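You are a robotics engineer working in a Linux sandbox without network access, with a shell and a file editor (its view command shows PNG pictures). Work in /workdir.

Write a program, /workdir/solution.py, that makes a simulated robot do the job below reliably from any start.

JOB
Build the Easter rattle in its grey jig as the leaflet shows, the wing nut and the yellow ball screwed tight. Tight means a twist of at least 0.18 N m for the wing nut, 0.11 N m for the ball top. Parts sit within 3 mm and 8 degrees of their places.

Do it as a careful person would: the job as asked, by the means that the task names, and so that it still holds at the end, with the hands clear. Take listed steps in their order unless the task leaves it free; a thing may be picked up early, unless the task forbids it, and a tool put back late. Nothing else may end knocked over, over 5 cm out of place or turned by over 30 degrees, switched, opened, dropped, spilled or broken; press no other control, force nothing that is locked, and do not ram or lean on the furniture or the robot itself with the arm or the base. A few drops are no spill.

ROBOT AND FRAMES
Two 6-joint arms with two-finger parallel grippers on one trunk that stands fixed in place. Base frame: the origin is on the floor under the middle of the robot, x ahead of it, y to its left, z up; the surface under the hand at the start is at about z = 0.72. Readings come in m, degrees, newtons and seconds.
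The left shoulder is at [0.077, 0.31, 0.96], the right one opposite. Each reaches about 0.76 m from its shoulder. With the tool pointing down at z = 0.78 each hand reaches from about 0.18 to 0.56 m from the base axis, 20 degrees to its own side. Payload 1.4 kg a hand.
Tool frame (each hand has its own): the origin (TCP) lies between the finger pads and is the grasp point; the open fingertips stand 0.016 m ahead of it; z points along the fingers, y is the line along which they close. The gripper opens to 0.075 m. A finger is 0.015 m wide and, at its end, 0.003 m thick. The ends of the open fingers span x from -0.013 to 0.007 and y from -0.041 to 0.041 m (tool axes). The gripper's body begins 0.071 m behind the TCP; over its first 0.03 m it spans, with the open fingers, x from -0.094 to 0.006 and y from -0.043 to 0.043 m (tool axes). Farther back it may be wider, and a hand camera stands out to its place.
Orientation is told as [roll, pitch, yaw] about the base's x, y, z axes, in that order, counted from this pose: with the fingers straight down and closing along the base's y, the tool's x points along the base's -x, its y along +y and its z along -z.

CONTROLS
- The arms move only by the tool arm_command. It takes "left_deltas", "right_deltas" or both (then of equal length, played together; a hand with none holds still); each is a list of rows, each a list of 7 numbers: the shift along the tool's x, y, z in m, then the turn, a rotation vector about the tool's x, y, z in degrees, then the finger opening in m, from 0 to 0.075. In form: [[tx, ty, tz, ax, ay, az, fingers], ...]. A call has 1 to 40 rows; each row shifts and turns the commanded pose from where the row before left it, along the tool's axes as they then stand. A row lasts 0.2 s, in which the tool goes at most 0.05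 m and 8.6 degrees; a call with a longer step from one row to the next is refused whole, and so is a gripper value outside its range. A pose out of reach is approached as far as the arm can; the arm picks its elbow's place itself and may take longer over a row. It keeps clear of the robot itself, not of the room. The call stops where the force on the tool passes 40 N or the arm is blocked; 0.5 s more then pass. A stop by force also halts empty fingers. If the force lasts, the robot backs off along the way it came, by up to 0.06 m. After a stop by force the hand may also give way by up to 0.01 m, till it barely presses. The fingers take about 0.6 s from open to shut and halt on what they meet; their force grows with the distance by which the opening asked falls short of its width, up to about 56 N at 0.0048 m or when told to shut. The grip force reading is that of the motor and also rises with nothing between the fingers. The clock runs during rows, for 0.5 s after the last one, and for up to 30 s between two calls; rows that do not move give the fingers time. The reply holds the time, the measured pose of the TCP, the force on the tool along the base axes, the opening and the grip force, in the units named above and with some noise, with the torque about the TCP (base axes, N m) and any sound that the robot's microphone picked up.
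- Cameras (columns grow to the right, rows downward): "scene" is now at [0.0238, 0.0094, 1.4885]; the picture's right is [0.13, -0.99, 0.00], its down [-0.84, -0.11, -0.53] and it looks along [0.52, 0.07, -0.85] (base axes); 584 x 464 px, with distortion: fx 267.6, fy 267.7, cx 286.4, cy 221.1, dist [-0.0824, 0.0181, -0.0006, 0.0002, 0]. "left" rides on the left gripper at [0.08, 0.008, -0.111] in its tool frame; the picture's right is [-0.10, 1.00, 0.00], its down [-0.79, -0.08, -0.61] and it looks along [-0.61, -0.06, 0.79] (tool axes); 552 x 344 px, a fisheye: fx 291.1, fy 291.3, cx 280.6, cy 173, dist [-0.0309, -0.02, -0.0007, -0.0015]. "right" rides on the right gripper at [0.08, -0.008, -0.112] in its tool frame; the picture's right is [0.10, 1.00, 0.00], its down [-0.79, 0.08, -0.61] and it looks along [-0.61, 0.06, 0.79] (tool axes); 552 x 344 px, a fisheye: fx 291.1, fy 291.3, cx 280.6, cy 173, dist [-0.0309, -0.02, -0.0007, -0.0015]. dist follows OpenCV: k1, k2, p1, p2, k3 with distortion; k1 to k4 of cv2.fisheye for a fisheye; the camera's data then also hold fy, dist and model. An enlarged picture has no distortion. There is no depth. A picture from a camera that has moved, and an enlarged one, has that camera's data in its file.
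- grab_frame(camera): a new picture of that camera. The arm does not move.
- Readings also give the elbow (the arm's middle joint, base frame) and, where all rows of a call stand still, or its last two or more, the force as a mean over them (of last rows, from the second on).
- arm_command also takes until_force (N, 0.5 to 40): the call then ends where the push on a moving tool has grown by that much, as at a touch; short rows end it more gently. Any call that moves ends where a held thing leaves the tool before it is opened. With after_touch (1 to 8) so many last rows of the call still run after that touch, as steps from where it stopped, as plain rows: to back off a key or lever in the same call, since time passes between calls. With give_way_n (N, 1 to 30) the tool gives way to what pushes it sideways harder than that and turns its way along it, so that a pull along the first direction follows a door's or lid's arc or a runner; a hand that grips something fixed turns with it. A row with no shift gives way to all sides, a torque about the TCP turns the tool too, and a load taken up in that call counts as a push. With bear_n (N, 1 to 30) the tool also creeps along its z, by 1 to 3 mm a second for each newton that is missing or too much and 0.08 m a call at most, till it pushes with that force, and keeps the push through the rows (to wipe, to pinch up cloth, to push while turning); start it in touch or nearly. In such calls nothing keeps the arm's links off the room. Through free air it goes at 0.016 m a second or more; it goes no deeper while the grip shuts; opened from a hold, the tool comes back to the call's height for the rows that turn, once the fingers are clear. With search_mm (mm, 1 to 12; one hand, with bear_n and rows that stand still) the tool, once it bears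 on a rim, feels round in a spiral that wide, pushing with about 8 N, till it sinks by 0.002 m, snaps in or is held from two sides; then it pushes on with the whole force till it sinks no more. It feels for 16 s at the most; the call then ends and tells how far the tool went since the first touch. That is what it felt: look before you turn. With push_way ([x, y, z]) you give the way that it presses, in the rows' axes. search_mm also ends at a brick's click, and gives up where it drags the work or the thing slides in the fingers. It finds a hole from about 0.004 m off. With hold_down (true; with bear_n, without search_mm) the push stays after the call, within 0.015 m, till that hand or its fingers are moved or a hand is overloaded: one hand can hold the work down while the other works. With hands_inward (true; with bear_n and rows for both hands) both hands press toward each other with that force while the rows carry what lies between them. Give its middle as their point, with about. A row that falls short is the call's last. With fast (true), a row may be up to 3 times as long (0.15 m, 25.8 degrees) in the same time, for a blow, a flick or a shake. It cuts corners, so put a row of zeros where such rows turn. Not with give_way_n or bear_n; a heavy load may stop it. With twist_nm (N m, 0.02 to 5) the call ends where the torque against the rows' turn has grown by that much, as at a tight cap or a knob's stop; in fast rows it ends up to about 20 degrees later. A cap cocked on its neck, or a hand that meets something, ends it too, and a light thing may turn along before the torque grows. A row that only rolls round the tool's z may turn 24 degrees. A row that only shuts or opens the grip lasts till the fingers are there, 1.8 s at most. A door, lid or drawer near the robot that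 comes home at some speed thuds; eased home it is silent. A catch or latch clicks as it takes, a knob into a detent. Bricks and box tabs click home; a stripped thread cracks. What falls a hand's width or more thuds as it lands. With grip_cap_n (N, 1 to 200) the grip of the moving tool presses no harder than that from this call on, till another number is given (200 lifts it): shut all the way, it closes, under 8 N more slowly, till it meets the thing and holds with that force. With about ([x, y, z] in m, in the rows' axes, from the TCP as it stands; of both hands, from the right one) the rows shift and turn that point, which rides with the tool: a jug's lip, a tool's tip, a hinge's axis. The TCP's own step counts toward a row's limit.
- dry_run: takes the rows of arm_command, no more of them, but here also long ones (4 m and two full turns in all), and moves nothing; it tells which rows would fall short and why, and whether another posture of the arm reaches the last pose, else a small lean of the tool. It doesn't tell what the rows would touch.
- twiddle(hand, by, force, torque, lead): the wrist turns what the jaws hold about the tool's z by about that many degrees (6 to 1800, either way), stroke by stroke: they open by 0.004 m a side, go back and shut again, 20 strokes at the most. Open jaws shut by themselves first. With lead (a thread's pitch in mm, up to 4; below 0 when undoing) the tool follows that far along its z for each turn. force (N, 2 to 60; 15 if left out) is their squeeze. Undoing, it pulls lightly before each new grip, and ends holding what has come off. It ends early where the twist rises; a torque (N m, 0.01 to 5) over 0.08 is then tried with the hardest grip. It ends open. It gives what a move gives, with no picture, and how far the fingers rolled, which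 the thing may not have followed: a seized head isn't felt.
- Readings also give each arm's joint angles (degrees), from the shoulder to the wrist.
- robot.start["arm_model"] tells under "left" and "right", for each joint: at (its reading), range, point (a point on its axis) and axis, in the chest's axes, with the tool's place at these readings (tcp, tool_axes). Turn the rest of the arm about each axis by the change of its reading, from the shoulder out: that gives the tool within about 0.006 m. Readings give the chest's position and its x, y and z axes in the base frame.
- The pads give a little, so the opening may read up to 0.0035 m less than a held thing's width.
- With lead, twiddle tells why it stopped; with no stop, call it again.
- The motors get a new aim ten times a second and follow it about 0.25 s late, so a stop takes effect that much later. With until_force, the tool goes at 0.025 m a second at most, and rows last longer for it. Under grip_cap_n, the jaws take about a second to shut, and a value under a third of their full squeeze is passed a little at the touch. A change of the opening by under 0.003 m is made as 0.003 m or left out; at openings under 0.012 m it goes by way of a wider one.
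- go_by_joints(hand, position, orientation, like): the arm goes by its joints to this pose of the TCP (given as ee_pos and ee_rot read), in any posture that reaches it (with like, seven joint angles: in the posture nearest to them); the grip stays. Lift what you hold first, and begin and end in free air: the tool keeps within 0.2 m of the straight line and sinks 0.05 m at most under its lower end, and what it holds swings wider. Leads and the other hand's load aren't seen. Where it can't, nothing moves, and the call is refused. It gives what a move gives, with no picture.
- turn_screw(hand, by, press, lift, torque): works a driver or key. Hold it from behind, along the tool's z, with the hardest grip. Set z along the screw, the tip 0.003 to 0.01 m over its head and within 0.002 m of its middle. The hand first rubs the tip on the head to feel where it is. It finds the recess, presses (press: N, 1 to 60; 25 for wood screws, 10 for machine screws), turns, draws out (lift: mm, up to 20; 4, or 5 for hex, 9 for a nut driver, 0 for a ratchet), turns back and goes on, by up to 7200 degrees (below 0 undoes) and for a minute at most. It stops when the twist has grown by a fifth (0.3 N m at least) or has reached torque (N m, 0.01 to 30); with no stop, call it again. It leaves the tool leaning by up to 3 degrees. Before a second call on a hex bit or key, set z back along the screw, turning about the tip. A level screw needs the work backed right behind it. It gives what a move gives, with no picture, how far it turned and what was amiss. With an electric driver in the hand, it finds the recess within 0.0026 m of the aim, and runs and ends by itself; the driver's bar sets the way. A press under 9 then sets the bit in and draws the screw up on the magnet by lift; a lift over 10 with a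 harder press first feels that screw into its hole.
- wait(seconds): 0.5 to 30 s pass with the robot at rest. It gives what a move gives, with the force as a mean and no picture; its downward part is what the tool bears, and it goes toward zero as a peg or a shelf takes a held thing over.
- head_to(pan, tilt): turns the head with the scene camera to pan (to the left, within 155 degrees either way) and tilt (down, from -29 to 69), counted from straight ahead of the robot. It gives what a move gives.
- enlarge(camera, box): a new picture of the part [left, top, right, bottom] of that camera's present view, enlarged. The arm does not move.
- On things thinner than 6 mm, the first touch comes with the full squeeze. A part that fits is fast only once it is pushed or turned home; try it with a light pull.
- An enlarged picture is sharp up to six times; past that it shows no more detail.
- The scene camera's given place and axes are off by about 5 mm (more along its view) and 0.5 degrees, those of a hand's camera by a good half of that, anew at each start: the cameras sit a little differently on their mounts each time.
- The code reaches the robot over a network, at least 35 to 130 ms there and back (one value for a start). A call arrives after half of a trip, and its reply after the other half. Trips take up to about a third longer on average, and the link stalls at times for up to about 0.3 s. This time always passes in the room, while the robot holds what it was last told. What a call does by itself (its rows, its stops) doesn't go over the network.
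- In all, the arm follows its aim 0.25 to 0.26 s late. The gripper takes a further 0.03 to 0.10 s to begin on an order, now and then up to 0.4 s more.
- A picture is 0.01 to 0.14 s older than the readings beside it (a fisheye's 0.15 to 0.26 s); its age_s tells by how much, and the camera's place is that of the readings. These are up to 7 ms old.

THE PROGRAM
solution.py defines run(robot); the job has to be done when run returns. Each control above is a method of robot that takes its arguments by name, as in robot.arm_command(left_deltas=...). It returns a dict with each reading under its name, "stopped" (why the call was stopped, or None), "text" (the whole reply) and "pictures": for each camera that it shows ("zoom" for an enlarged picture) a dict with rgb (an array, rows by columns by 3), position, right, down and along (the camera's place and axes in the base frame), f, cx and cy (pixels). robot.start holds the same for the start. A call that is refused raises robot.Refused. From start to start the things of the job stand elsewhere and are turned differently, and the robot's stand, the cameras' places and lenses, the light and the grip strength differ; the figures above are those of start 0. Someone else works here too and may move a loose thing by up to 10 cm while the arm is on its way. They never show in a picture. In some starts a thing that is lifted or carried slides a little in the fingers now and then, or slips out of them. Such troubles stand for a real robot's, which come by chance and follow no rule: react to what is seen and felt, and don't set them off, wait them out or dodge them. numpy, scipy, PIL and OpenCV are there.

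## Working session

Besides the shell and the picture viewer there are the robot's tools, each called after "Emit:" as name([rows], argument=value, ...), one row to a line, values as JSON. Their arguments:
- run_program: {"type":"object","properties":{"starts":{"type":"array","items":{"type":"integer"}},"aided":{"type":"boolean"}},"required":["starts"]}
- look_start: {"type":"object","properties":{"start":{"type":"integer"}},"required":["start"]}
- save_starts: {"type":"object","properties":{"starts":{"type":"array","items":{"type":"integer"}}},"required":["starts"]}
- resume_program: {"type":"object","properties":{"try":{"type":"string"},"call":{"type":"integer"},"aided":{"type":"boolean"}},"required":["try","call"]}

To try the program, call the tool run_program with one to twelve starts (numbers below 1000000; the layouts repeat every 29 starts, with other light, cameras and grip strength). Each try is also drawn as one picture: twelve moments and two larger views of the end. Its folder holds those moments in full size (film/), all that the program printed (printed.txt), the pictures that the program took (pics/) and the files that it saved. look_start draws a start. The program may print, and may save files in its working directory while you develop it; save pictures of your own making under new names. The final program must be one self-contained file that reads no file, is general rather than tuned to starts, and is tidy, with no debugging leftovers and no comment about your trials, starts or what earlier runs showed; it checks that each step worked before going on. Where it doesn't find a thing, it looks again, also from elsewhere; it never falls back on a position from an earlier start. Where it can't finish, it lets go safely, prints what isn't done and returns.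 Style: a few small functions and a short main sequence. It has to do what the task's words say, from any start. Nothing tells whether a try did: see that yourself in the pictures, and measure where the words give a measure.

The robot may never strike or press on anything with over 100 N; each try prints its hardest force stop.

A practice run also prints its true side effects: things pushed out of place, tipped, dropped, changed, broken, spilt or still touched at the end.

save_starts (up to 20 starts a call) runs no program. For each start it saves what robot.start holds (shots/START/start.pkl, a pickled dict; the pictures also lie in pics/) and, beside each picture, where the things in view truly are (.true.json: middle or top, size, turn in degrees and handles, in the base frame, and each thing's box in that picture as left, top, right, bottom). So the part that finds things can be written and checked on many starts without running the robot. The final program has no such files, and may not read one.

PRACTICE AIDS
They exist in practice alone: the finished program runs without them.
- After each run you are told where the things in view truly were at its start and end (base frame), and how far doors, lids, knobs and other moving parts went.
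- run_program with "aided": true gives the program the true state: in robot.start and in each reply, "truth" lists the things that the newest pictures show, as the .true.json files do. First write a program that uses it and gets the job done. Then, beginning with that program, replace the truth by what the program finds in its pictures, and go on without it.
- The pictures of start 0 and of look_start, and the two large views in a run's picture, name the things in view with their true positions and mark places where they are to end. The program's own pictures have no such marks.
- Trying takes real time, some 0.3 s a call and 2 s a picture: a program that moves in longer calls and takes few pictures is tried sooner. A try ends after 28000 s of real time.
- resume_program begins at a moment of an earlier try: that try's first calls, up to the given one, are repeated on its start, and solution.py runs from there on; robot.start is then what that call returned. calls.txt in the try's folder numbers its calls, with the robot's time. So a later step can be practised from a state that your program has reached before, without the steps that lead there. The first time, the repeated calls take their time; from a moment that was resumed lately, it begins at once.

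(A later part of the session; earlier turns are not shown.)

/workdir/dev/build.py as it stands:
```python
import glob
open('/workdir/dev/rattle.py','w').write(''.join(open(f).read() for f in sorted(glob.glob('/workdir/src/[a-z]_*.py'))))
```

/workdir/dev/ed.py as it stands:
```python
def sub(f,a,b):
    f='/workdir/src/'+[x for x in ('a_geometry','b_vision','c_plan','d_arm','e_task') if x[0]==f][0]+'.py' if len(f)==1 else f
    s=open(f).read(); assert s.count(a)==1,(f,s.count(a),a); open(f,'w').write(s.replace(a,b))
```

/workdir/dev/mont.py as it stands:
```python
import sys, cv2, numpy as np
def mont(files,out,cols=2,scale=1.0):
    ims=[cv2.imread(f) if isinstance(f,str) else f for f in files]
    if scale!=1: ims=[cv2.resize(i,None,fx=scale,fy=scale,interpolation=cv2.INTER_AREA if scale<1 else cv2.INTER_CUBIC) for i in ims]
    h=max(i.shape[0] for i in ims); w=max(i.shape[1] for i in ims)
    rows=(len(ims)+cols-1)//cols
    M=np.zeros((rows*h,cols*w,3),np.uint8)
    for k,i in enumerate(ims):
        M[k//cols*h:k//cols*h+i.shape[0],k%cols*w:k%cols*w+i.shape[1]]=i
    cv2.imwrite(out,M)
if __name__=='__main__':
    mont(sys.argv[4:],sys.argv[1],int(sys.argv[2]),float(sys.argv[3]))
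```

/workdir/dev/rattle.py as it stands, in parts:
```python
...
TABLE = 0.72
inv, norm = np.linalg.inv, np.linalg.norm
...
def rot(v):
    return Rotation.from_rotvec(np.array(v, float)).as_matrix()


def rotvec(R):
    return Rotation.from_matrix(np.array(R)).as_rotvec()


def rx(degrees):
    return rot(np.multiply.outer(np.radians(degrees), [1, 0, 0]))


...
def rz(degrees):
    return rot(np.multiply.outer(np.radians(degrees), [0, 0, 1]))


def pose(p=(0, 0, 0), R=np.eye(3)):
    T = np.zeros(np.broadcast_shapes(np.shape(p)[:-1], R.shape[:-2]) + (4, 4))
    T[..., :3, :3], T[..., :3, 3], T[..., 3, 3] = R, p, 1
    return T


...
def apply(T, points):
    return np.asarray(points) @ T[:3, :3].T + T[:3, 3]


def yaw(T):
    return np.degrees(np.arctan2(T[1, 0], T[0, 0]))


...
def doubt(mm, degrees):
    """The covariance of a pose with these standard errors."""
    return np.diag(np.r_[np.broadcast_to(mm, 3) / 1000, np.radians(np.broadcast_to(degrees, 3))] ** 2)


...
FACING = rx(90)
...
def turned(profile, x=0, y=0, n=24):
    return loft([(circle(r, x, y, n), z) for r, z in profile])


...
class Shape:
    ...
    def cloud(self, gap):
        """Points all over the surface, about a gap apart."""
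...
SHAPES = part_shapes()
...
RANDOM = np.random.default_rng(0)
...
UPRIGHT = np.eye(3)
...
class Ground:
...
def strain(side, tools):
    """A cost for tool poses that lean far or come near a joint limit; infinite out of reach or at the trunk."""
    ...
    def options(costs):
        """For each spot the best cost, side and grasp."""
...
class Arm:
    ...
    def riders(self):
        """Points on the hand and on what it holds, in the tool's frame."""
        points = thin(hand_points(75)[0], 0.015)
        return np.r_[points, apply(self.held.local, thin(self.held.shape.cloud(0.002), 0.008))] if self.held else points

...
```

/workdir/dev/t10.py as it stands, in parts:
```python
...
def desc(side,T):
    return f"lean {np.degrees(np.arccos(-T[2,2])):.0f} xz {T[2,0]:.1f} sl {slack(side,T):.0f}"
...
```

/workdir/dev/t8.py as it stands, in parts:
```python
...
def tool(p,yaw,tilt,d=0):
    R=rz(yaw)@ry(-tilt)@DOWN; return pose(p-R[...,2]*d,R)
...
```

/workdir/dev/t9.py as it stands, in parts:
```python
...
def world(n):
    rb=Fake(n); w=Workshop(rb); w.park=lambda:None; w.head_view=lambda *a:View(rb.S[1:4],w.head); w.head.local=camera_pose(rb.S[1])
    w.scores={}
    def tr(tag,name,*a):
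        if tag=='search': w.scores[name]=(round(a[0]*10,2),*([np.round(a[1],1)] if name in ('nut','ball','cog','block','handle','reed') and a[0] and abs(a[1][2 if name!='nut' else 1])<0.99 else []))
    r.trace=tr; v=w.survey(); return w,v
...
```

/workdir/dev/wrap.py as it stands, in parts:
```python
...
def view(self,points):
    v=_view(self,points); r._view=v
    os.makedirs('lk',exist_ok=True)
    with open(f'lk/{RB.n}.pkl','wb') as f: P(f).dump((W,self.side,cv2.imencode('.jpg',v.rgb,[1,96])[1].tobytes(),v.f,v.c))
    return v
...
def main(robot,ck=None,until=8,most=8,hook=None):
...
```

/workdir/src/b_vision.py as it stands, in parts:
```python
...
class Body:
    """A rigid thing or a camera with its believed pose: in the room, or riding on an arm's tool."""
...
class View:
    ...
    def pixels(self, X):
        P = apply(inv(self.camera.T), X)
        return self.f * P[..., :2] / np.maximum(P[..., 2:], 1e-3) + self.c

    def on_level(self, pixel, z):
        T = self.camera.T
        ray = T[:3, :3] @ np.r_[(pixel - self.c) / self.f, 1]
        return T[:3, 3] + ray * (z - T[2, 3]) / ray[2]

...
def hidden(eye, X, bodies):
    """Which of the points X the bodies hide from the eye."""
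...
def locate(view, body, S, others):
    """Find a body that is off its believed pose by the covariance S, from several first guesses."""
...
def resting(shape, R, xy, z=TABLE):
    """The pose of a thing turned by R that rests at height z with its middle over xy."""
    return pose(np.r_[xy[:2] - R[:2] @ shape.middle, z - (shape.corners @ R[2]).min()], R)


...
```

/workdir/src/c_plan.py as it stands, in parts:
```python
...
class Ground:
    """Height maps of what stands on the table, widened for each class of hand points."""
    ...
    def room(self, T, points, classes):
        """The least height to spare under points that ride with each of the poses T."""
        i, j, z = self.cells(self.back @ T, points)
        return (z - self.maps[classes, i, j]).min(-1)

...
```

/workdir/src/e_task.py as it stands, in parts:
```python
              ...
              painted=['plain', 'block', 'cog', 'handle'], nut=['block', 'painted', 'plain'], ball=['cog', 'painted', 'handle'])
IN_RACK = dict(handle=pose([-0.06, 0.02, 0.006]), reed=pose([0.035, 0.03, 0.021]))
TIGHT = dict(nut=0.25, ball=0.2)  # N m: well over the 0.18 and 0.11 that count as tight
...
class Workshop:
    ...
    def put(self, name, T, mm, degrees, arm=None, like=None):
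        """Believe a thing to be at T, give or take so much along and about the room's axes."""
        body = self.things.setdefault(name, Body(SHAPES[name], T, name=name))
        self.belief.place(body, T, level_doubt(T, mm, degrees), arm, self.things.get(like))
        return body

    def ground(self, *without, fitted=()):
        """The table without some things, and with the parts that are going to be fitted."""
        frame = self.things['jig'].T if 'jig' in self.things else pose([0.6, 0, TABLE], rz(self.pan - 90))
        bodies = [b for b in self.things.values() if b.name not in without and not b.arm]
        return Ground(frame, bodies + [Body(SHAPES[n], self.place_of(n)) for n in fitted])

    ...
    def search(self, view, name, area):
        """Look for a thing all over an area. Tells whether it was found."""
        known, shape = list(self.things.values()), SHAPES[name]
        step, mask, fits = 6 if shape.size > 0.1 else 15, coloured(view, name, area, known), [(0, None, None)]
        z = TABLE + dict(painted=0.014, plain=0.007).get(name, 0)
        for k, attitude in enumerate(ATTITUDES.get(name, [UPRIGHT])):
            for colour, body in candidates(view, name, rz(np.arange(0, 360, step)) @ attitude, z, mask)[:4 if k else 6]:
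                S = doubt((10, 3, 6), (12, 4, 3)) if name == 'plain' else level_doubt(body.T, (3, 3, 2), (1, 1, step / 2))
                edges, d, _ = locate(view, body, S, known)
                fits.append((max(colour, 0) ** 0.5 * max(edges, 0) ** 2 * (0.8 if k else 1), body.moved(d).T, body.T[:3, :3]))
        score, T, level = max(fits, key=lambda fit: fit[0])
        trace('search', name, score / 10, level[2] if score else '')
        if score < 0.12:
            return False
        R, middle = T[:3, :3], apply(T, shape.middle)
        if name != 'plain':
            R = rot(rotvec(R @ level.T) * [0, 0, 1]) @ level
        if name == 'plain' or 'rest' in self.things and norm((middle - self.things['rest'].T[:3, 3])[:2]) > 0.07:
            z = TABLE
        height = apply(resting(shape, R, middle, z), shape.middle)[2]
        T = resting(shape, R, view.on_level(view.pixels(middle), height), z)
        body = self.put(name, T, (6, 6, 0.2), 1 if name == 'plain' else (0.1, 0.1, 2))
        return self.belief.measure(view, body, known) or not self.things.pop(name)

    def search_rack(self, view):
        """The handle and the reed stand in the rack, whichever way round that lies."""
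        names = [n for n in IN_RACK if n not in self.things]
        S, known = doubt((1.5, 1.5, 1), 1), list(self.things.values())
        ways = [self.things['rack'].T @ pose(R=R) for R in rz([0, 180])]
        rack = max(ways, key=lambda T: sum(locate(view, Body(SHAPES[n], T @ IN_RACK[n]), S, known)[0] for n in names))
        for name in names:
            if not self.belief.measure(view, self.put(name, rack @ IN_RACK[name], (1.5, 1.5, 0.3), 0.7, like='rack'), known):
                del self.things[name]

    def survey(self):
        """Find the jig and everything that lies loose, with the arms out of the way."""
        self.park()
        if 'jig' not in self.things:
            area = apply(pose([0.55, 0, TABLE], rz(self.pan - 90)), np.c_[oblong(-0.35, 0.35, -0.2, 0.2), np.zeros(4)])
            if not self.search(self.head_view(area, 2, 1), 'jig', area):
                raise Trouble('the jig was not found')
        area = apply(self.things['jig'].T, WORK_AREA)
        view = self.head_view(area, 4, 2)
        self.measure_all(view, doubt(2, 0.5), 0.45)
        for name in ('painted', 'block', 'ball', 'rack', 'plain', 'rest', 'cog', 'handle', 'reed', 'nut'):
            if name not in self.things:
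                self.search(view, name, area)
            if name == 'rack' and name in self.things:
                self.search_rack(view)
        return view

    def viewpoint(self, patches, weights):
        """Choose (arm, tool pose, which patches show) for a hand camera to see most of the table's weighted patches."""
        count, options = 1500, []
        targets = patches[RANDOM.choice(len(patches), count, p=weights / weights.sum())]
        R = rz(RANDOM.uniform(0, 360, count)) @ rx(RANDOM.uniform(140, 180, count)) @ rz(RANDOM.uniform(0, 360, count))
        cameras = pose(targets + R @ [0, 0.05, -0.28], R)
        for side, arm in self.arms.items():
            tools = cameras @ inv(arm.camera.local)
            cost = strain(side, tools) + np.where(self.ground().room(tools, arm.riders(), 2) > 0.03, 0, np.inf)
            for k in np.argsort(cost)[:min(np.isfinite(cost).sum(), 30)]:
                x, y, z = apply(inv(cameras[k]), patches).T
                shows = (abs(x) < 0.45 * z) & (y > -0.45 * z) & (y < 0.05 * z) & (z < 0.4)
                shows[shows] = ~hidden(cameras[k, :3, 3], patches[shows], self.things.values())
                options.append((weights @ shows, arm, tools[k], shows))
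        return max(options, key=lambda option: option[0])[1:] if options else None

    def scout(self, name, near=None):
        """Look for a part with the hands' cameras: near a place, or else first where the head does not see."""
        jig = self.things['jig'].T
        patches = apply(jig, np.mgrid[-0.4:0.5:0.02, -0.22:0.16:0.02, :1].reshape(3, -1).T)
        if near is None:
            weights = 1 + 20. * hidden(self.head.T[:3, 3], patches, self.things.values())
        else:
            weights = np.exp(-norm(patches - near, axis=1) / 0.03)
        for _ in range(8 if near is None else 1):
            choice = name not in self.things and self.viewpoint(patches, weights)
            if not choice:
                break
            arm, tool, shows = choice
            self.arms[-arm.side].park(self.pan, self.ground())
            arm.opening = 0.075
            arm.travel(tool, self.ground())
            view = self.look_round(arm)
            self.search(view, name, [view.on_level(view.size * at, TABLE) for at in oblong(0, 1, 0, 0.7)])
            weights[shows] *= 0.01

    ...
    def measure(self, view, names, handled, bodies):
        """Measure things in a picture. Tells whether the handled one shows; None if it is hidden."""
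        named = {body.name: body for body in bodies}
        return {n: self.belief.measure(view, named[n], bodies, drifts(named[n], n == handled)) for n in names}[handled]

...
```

```bash
cd /workdir/dev; cat > /tmp/e4.py <<'EOF'
from ed import sub
s=open('/workdir/src/e_task.py').read()
a=s.index("        R, middle = T[:3, :3], apply(T, shape.middle)"); b=s.index("    def search_rack")
s=s[:a]+'''        if name != 'plain':
            T = pose(apply(T, shape.middle), rot(rotvec(T[:3, :3] @ level.T) * [0, 0, 1]) @ level) @ pose(-shape.middle)
        return self.lay(view, name, T)

    def lay(self, view, name, T):
        """Slide a thing along the line of sight until it lies on the table or, a cheek, on the rest; then measure it."""
        shape, R, pixel = SHAPES[name], T[:3, :3], view.pixels(apply(T, SHAPES[name].middle))
        height = apply(resting(shape, R, np.zeros(2)), shape.middle)[2]
        poses = np.array([resting(shape, R, view.on_level(pixel, height + h), TABLE + h) for h in np.arange(0, 0.024, 0.001)])
        if name in CHEEKS:
            beds = [self.things[n] for n in ('rest', 'painted') if n in self.things and n != name]
            clear = Ground(self.things['jig'].T, beds, surroundings=False).room(poses, shape.cloud(0.002), 0) > -0.0015
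            body = self.put(name, poses[clear.argmax()], 7, 2)
        else:
            body = self.put(name, poses[0], (6, 6, 0.2), (0.1, 0.1, 2))
        return self.belief.measure(view, body, self.things.values()) or not self.things.pop(name)

'''+s[b:]
open('/workdir/src/e_task.py','w').write(s)
sub('e',"(0.8 if k else 1)","(0.65 if k else 1)")
sub('e',"IN_RACK = dict(","CHEEKS = ('painted', 'plain')\nIN_RACK = dict(")
sub('e',"""        for name in ('painted', 'block', 'ball', 'rack', 'plain', 'rest', 'cog', 'handle', 'reed', 'nut'):
""","""        new = [name for name in CHEEKS if name not in self.things]
        for name in ('painted', 'block', 'ball', 'rack', 'plain', 'rest', 'cog', 'handle', 'reed', 'nut'):
""")
sub('e',"""                self.search_rack(view)
        return view
""","""                self.search_rack(view)
        for name in filter(self.things.get, new):
            self.lay(view, name, self.things[name].T)
        return view
""")
EOF
PYTHONPATH=. python /tmp/e4.py && python build.py && python t9.py 2>&1 | cut -c1-200 | grep -v 'jig:' ; python t10.py 2>&1 | cut -c1-150
```

```text
    plain[-2  1  1]y-0 painted[ 0  3 -4]y1 reed[3 0 0]y1 tilt 23 23 missing set()
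    handle[5 0 0]y2 plain[-2  4 -4]y1 painted[-4  0 -1]y2 reed[6 0 0]y2 ball[1 5 0]y161 nut[-4 -1  0]y-1 rack[5 0 0]y1 rest[-5  1  0]y1 tilt 5 5 missing set()
    plain[ 4  1 -2]y0 painted[ 5  3 -4]y-0 tilt 23 20 missing set()
    plain[ 3  2 -3]y0 painted[ 5  4 -5]y-1 tilt 0 0 missing set()
    plain[ 0  2 -2]y-0 painted[-1  3 -3]y0 tilt 6 6 missing set()
    plain[ 0  1 -2]y0 painted[ 1  2 -4]y1 tilt 3 3 missing set()
    plain[ 0  2 -2]y1 painted[ 0  2 -3]y1 tilt 5 7 missing set()
    plain[-2 -2  6]y1 painted[ 2  4 -4]y-0 tilt 3 2 missing set()
    handle[ 4 -1  0]y1 plain[-1  3 -4]y1 reed[ 5 -1  0]y1 rack[ 5 -1  0]y1 rest[-4  0  0]y-180 tilt 0 0 missing set()
    plain[ 1 -1  1]y-1 tilt 23 23 missing set()
    plain[ 1  1 -2]y1 painted[ 1  4 -6]y1 nut[-3  0  0]y-1 tilt 5 5 missing set()
    plain[ 5 -4 -2]y-1 painted[ 5 -3 -1]y-1 tilt 10 9 missing {'nut'}
layout 1 [0.51 0.22]
   plain   left   [166.  -0.  36.] 6 | pick lean 23 xz -0.3 sl 32 | put lean 40 xz -0.6 sl 26 [-0.12 -0.09]  0.5s
layout 2 [0.52 0.08]
   nut     left   [ 0.  0. 12.] 31 | pick lean 25 xz -0.4 sl 16 | put lean 35 xz 0.6 sl 46 [-0.24 -0.15]  0.6s
   ball TROUBLE
layout 3 [0.57 0.16]
   plain   left   [95.  0.  7.] 40 | pick lean 32 xz -0.4 sl 24 | put lean 25 xz -0.4 sl 42 [-0.03 -0.13]  0.5s
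   reed    right  [ 0.  0. 17.] 3 | pick lean 15 xz -0.3 sl 39 | put lean 15 xz -0.3 sl 54 [ 0.2  -0.17]  0.4s
   painted left   [80.  0.  6.] 40 | pick lean 8 xz -0.1 sl 26 | put lean 5 xz -0.1 sl 16 [-0.04 -0.11]  0.3s
   nut     left   [ 0.  0. 12.] 31 | pick lean 40 xz -0.6 sl 30 | put lean 20 xz 0.3 sl 40 [-0.11 -0.13]  0.6s
layout 4 [0.52 0.12]
   block   left   [150.   0.  12.] 60 | pick lean 35 xz -0.6 sl 25 | put lean 35 xz -0.6 sl 56 [ 0.25 -0.25]  0.4s
   painted left   [80.  0.  6.] 40 | pick lean 12 xz -0.2 sl 40 | put lean 10 xz -0.2 sl 19 [-0.14 -0.16]  0.3s
layout 5 [0.52 0.23]
   plain   left   [166.   0.  36.] 6 | pick lean 19 xz -0.3 sl 30 | put lean 25 xz -0.4 sl 54 [-0.13 -0.15]  0.5s
layout 6 [0.51 0.12]
   block   left   [150.  -0.  12.] 40 | pick lean 15 xz -0.3 sl 56 | put lean 15 xz -0.3 sl 44 [0.08 0.01]  0.5s
   nut     right  [-1.  0.  9.] 24 | pick lean 50 xz -0.8 sl 18 | put lean 50 xz -0.8 sl 32 [ 0.26 -0.13]  0.6s
layout 7 [0.51 0.13]
   painted left   [80.  0.  6.] 40 | pick lean 7 xz -0.0 sl 41 | put lean 0 xz -0.0 sl 25 [-0.16 -0.09]  0.3s
layout 8 [0.56 0.22]
   ball    left   [-0. -0. 11.] 29 | pick lean 35 xz -0.6 sl 19 | put lean 35 xz -0.6 sl 34 [ 0.14 -0.13] EARLY 0.9s
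   painted left   [80.  0.  6.] 40 | pick lean 10 xz -0.1 sl 35 | put lean 5 xz -0.1 sl 16 [-0.02 -0.18]  0.3s
   nut     left   [ 0.  0. 12.] 31 | pick lean 40 xz -0.6 sl 44 | put lean 20 xz 0.3 sl 19 [-0.14 -0.12]  0.6s
layout 9 [0.51 0.08]
   nut     left   [ 0.  0. 12.] 31 | pick lean 45 xz -0.7 sl 40 | put lean 25 xz 0.4 sl 25 [ 0.17 -0.16] EARLY 1.1s
   plain   left   [80.  0.  6.] 40 | pick lean 0 xz 0.0 sl 16 | put lean 0 xz 0.0 sl 42 [-0.31 -0.13]  0.6s
   block   left   [150.  -0.  12.] 40 | pick lean 15 xz -0.3 sl 57 | put lean 15 xz -0.3 sl 34 [-0.23 -0.03]  0.5s
layout 10 [0.52 0.06]
   plain   left   [166.   0.  36.] 6 | pick lean 8 xz -0.1 sl 28 | put lean 30 xz -0.5 sl 47 [-0.17 -0.17]  0.5s
   nut     left   [ 0.  0. 12.] 31 | pick lean 40 xz -0.6 sl 50 | put lean 20 xz 0.3 sl 26 [-0.14 -0.09]  0.6s
layout 12 [0.51 0.12]
   plain   left   [166.   0.  36.] 6 | pick lean 25 xz -0.4 sl 28 | put lean 30 xz -0.5 sl 51 [-0.14 -0.08]  0.5s
   block   left   [150.  -0.  12.] 40 | pick lean 15 xz -0.3 sl 21 | put lean 15 xz -0.3 sl 51 [-0.05 -0.1 ]  0.4s
   painted left   [80.  0.  6.] 40 | pick lean 12 xz -0.2 sl 40 | put lean 10 xz -0.2 sl 22 [-0.13 -0.15]  0.3s
layout 13 [ 0.59 -0.21]
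   plain   right  [50.  0.  7.] 40 | pick lean 43 xz -0.7 sl 18 | put lean 50 xz -0.8 sl 14 [0.32 0.02]  0.5s
   nut     right  [1. 0. 9.] 24 | pick lean 0 xz 0.0 sl 23 | put lean 0 xz -0.0 sl 38 [ 0.07 -0.1 ]  0.6s
```

```bash
cd /workdir/dev; cat > /tmp/e5.py <<'EOF'
from ed import sub
sub('a',"turned([(11, 0), (15, 7.1), (15, 19.5), (8.1, 27.6)], n=12), creases=False))","turned([(10.8, 0), (14.7, 7.1), (14.7, 19.5), (7.9, 27.6)]), creases=False))")
sub('c',"all_round[1::2]","all_round")
sub('b',"ball=[UPRIGHT, FACING @ rz(15), rx(180)]","ball=[UPRIGHT, FACING, rx(180)]")
sub('e',"body = self.put(name, poses[clear.argmax()], 7, 2)","body = self.put(name, poses[clear.argmax()], (6, 6, 1 if beds and name == 'painted' else 3), 2)")
EOF
PYTHONPATH=. python /tmp/e5.py && python build.py && python t9.py 2>&1 | cut -c1-200 | grep -v 'jig:' ; python t10.py 2 8 2>&1 | cut -c1-150; cat > ../solution.py <<'EOF'
import sys
sys.path.insert(0,'/workdir/dev')
from wrap import *
def run(robot): main(robot, most=2)
EOF
cat > /tmp/sm.py <<'EOF'
# smoke test of scout/viewpoint offline
from t10 import *
w=world(13); w.things.pop('nut'); jig=w.things['jig'].T
patches = apply(jig, np.mgrid[-0.4:0.5:0.02, -0.22:0.16:0.02, :1].reshape(3, -1).T)
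weights = 1 + 20. * hidden(w.head.T[:3, 3], patches, w.things.values())
for _ in range(8):
    t=time.time(); arm,tool,shows=w.viewpoint(patches,weights); print(arm.name,tool[:3,3],desc(arm.side,tool),shows.sum(),weights@shows,weights.sum(),round(time.time()-t,1)); weights[shows]*=.01
EOF
PYTHONPATH=. python /tmp/sm.py
```

```text
    handle[ 3 -1  0]y1 plain[-2  1  2]y-0 painted[-3 -1  3]y0 reed[3 0 0]y1 tilt 23 23 missing set()
    handle[5 0 0]y1 plain[-4  3 -1]y1 painted[-6  0  4]y1 reed[6 0 0]y2 ball[1 5 0]y43 nut[-4 -1  0]y-1 rack[5 0 0]y1 rest[-5  1  0]y1 tilt 6 5 missing set()
    plain[ 2 -1  2]y0 tilt 23 20 missing set()
    plain[ 2  1 -1]y-0 tilt 0 0 missing set()
    plain[ 0  2 -1]y-0 tilt 6 6 missing set()
    plain[0 1 0]y0 painted[-2 -1  3]y-0 tilt 3 3 missing set()
    plain[ 0  1 -1]y1 painted[-2  0  3]y0 tilt 6 7 missing set()
    plain[-2 -3  7]y1 painted[-1  0  3]y-1 tilt 3 2 missing set()
    handle[ 3 -1  0]y1 plain[ 0  5 -9]y1 painted[ 0  3 -9]y2 cog[-3 -1  0]y-179 reed[ 3 -1  0]y1 ball[-4  0  0]y78 rack[ 3 -1  0]y1 tilt 0 0 missing {'rest'}
    plain[ 0 -2  3]y-1 painted[ 0 -1  4]y-1 tilt 23 23 missing set()
    plain[ 0  1 -1]y1 painted[-3  1  1]y0 nut[-3  0  0]y-1 tilt 5 5 missing set()
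    plain[ 2 -4  1]y-1 painted[ 2 -3  3]y-1 reed[-3  2  0]y-1 rack[-3  2  0]y-1 tilt 11 9 missing {'nut'}
layout 2 [0.52 0.08]
   nut     left   [ 0.  0. 12.] 31 | pick lean 25 xz -0.4 sl 16 | put lean 35 xz 0.6 sl 26 [-0.32  0.03]  0.6s
layout 8 [0.56 0.22]
   ball    left   [ 0.  0. 11.] 29 | pick lean 35 xz -0.6 sl 18 | put lean 35 xz -0.6 sl 39 [ 0.13 -0.13] EARLY 1.2s
   painted left   [80.  0.  6.] 40 | pick lean 11 xz -0.1 sl 32 | put lean 5 xz -0.1 sl 16 [-0.09 -0.18]  0.3s
   nut     left   [ 0.  0. 12.] 31 | pick lean 45 xz -0.7 sl 40 | put lean 25 xz 0.4 sl 40 [-0.13 -0.13]  0.6sTraceback (most recent call last):
  File "/tmp/sm.py", line 2, in <module>
    from t10 import *
  File "/workdir/dev/t10.py", line 2, in <module>
    from rattle import *
  File "/workdir/dev/rattle.py", line 10, in <module>
    import cv2
ModuleNotFoundError: No module named 'cv2'
```

```bash
cd /workdir/dev; cat > /tmp/e6.py <<'EOF'
from ed import sub
sub('e','''        if name in CHEEKS:
            beds = [self.things[n] for n in ('rest', 'painted') if n in self.things and n != name]
            clear = Ground(self.things['jig'].T, beds, surroundings=False).room(poses, shape.cloud(0.002), 0) > -0.0015
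            body = self.put(name, poses[clear.argmax()], (6, 6, 1 if beds and name == 'painted' else 3), 2)
        else:
            body = self.put(name, poses[0], (6, 6, 0.2), (0.1, 0.1, 2))
''','''        k = ON_REST.get(name, 0)
        if k and 'rest' in self.things:
            beds = [self.things[n] for n in ('rest', 'painted') if n in self.things and n != name]
            k = np.argmax(Ground(self.things['jig'].T, beds, surroundings=False).room(poses, shape.cloud(0.002), 0) > -0.0015)
        body = self.put(name, poses[k], *(((6, 6, 3), 2) if name == 'plain' else ((6, 6, 0.3), (0.1, 0.1, 2))))
''')
sub('e',"CHEEKS = ('painted', 'plain')\n","ON_REST = dict(painted=14, plain=7)  # about how high the cheeks lie at first, in mm\n")
sub('e',"z = TABLE + dict(painted=0.014, plain=0.007).get(name, 0)","z = TABLE + ON_REST.get(name, 0) / 1000")
sub('e',"for name in CHEEKS if name not in self.things]","for name in ON_REST if name not in self.things]")
sub('e','''                self.search_rack(view)
''','''                self.search_rack(view)
            if name == 'plain' and 'painted' in self.things and 'rest' not in self.things:
                self.search_rest(view)
''')
sub('e','''    def survey(self):''','''    def search_rest(self, view):
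        """The painted cheek lies on one half of the rest, and the cheeks hide most of it."""
        known, cheek = list(self.things.values()), self.things['painted'].centre
        ways = [resting(SHAPES['rest'], rz(yaw(cheek)), apply(cheek, [0, y, 0])) for y in (-0.045, 0.045)]
        T = max(ways, key=lambda T: locate(view, Body(SHAPES['rest'], T), doubt((2, 2, 0.2), (0.1, 0.1, 1)), known)[0])
        if not self.belief.measure(view, self.put('rest', T, (2, 2, 0.2), (0.1, 0.1, 1), like='painted'), known, least=0.4):
            del self.things['rest']

    def survey(self):''')
EOF
PYTHONPATH=. python /tmp/e6.py && python build.py && python t9.py 2>&1 | cut -c1-200 ; PYTHONPATH=.:$PYTHONPATH python /tmp/sm.py
```

```text
1 6.4s jig:0.65 painted:0.42 block:0.71 ball:0.51 rack:0.71 plain:0.47 cog:0.38 nut:0.32
    handle[ 3 -1  0]y1 plain[-2  1  3]y-1 reed[3 0 0]y1 tilt 23 23 missing set()
2 6.4s jig:0.58 painted:0.42 block:0.76 ball:0.84 rack:0.81 plain:0.54 cog:0.44 nut:0.38
    handle[5 0 0]y1 plain[-4  3  0]y1 painted[-3  1  0]y1 reed[5 0 0]y1 ball[1 5 0]y42 nut[-4 -1  0]y-1 rack[5 0 0]y1 rest[-5  1  0]y1 tilt 6 5 missing set()
3 5.8s jig:0.65 painted:0.44 block:0.69 ball:0.9 rack:0.8 plain:0.44 cog:0.47 nut:0.3
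    plain[ 2 -1  2]y0 painted[4 2 0]y-1 tilt 23 20 missing set()
4 5.9s jig:0.62 painted:0.43 block:0.54 ball:0.88 rack:0.73 plain:0.62 cog:0.37 nut:0.33
    plain[ 2  2 -1]y-0 rack[-3  0  0]y179 tilt 0 0 missing set()
5 5.8s jig:0.6 painted:0.46 block:0.76 ball:0.89 rack:0.78 plain:0.59 cog:0.34 nut:0.33
    plain[-1  2 -1]y-0 tilt 6 6 missing set()
6 6.0s jig:0.62 painted:0.47 block:0.81 ball:0.91 rack:0.72 plain:0.51 cog:0.42 nut:0.27
    plain[-1  0  1]y0 tilt 3 3 missing set()
7 5.9s jig:0.63 painted:0.42 block:0.68 ball:0.83 rack:0.79 plain:0.52 cog:0.35 nut:0.3
    plain[-1  1  0]y1 tilt 6 7 missing set()
8 6.0s jig:0.52 painted:0.35 block:0.75 ball:0.82 rack:0.81 plain:0.38 cog:0.32 nut:0.25
    plain[-2 -3  7]y1 tilt 3 2 missing set()
9 6.3s jig:0.56 painted:0.44 block:0.83 ball:0.89 rack:0.73 plain:0.62 cog:0.44 nut:0.31
    handle[ 4 -1  0]y1 plain[-2  2 -1]y1 reed[ 4 -1  0]y1 rack[ 4 -1  0]y-180 rest[-3  0  0]y0 tilt 0 0 missing set()
10 6.2s jig:0.66 painted:0.36 block:0.71 ball:0.89 rack:0.81 plain:0.49 cog:0.4 nut:0.35
    plain[ 1 -1  3]y-1 painted[3 1 0]y-0 tilt 23 23 missing set()
12 6.0s jig:0.5 painted:0.43 block:0.68 ball:0.83 rack:0.73 plain:0.47 cog:0.41 nut:0.37
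    plain[0 0 0]y0 tilt 5 5 missing set()
13 4.8s jig:0.48 painted:0.41 block:0.8 ball:0.89 rack:0.67 plain:0.49 cog:0.38 nut:0.0
    plain[ 2 -4  2]y-1 painted[ 6 -3  0]y-0 tilt 11 9 missing {'nut'}
right [ 0.51 -0.29  0.86] lean 7 xz 0.1 sl 23 46 266.0 5175.0 0.8
right [ 0.31 -0.41  0.86] lean 19 xz 0.1 sl 15 54 234.0 4911.66 0.1
right [ 0.47 -0.49  0.86] lean 8 xz 0.1 sl 14 61 157.04 4680.0 0.1
right [ 0.49 -0.26  0.86] lean 5 xz 0.1 sl 26 55 115.20000000000002 4524.5304 0.1
right [ 0.48 -0.19  0.86] lean 14 xz -0.0 sl 30 72 164.28000000000003 4410.4824 0.1
left [0.64 0.04 0.84] lean 43 xz 0.3 sl 25 67 127.0 4247.8452 0.1
right [ 0.26 -0.55  0.86] lean 6 xz 0.0 sl 24 52 119.92999999999999 4122.1152 0.1
right [ 0.53 -0.18  0.86] lean 24 xz 0.2 sl 27 65 113.45270000000002 4003.3845 0.1
```

```bash
cd /workdir/dev; cat > /tmp/e7.py <<'EOF'
from ed import sub
s=open('/workdir/src/e_task.py').read()
a=s.index("        count, options = 1500, []"); b=s.index("    def scout")
s=s[:a]+'''        count, ground, options = 3000, self.ground(), []
        targets = patches[RANDOM.choice(len(patches), count, p=weights / weights.sum())]
        R = rz(RANDOM.uniform(0, 360, count)) @ rx(RANDOM.uniform(130, 180, count)) @ rz(RANDOM.uniform(0, 360, count))
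        cameras = pose(targets + R @ [0, 0.06, -0.29], R)
        for side, arm in self.arms.items():
            tools = cameras @ inv(arm.camera.local)
            for k in np.flatnonzero((strain(side, tools) < 5) & (ground.room(tools, arm.riders(), 2) > 0.03))[:100]:
                x, y, z = apply(inv(cameras[k]), patches).T
                shows = (abs(x) < 0.55 * z) & (y > -0.55 * z) & (y < 0.05 * z) & (z < 0.42)
                shows[shows] = ~hidden(cameras[k, :3, 3], patches[shows], self.things.values())
                options.append((weights @ shows, arm, tools[k], shows))
        return max(options, key=lambda option: option[0])[1:] if options else None

'''+s[b:]
open('/workdir/src/e_task.py','w').write(s)
sub('e',"""        patches = apply(jig, np.mgrid[-0.4:0.5:0.02, -0.22:0.16:0.02, :1].reshape(3, -1).T)
""","""        patches = apply(jig, np.mgrid[-0.4:0.5:0.02, -0.22:0.16:0.02, :1].reshape(3, -1).T)
        patches = patches[~hidden(jig[:3, 3] + [0, 0, 10], patches, self.things.values())]
""")
sub('/tmp/sm.py',"weights = 1","patches = patches[~hidden(jig[:3, 3] + [0, 0, 10], patches, w.things.values())]\nweights = 1")
EOF
PYTHONPATH=. python /tmp/e7.py && python build.py && PYTHONPATH=.:$PYTHONPATH python /tmp/sm.py; python -m pyflakes rattle.py 2>&1 | head
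```

```text
right [ 0.42 -0.51  0.88] lean 7 xz 0.1 sl 19 89 389.0 1462.0 0.8
right [ 0.58 -0.3   0.87] lean 27 xz 0.2 sl 11 87 327.0 1076.8899999999999 0.2
right [ 0.41 -0.15  0.88] lean 30 xz 0.5 sl 31 129 189.0 753.16 0.2
left [0.64 0.08 0.85] lean 48 xz 0.5 sl 13 144 204.0 566.05 0.2
right [ 0.25 -0.58  0.88] lean 13 xz 0.2 sl 15 59 130.49 364.09 0.2
right [ 0.16 -0.28  0.87] lean 41 xz 0.6 sl 11 99 73.25999999999999 234.9049 0.2
right [ 0.49 -0.14  0.88] lean 27 xz 0.5 sl 18 102 54.460300000000004 162.3775 0.2
right [ 0.49 -0.01  0.85] lean 44 xz 0.4 sl 21 114 42.620999999999995 108.46180299999997 0.2
python3.13: No module named pyflakes
```

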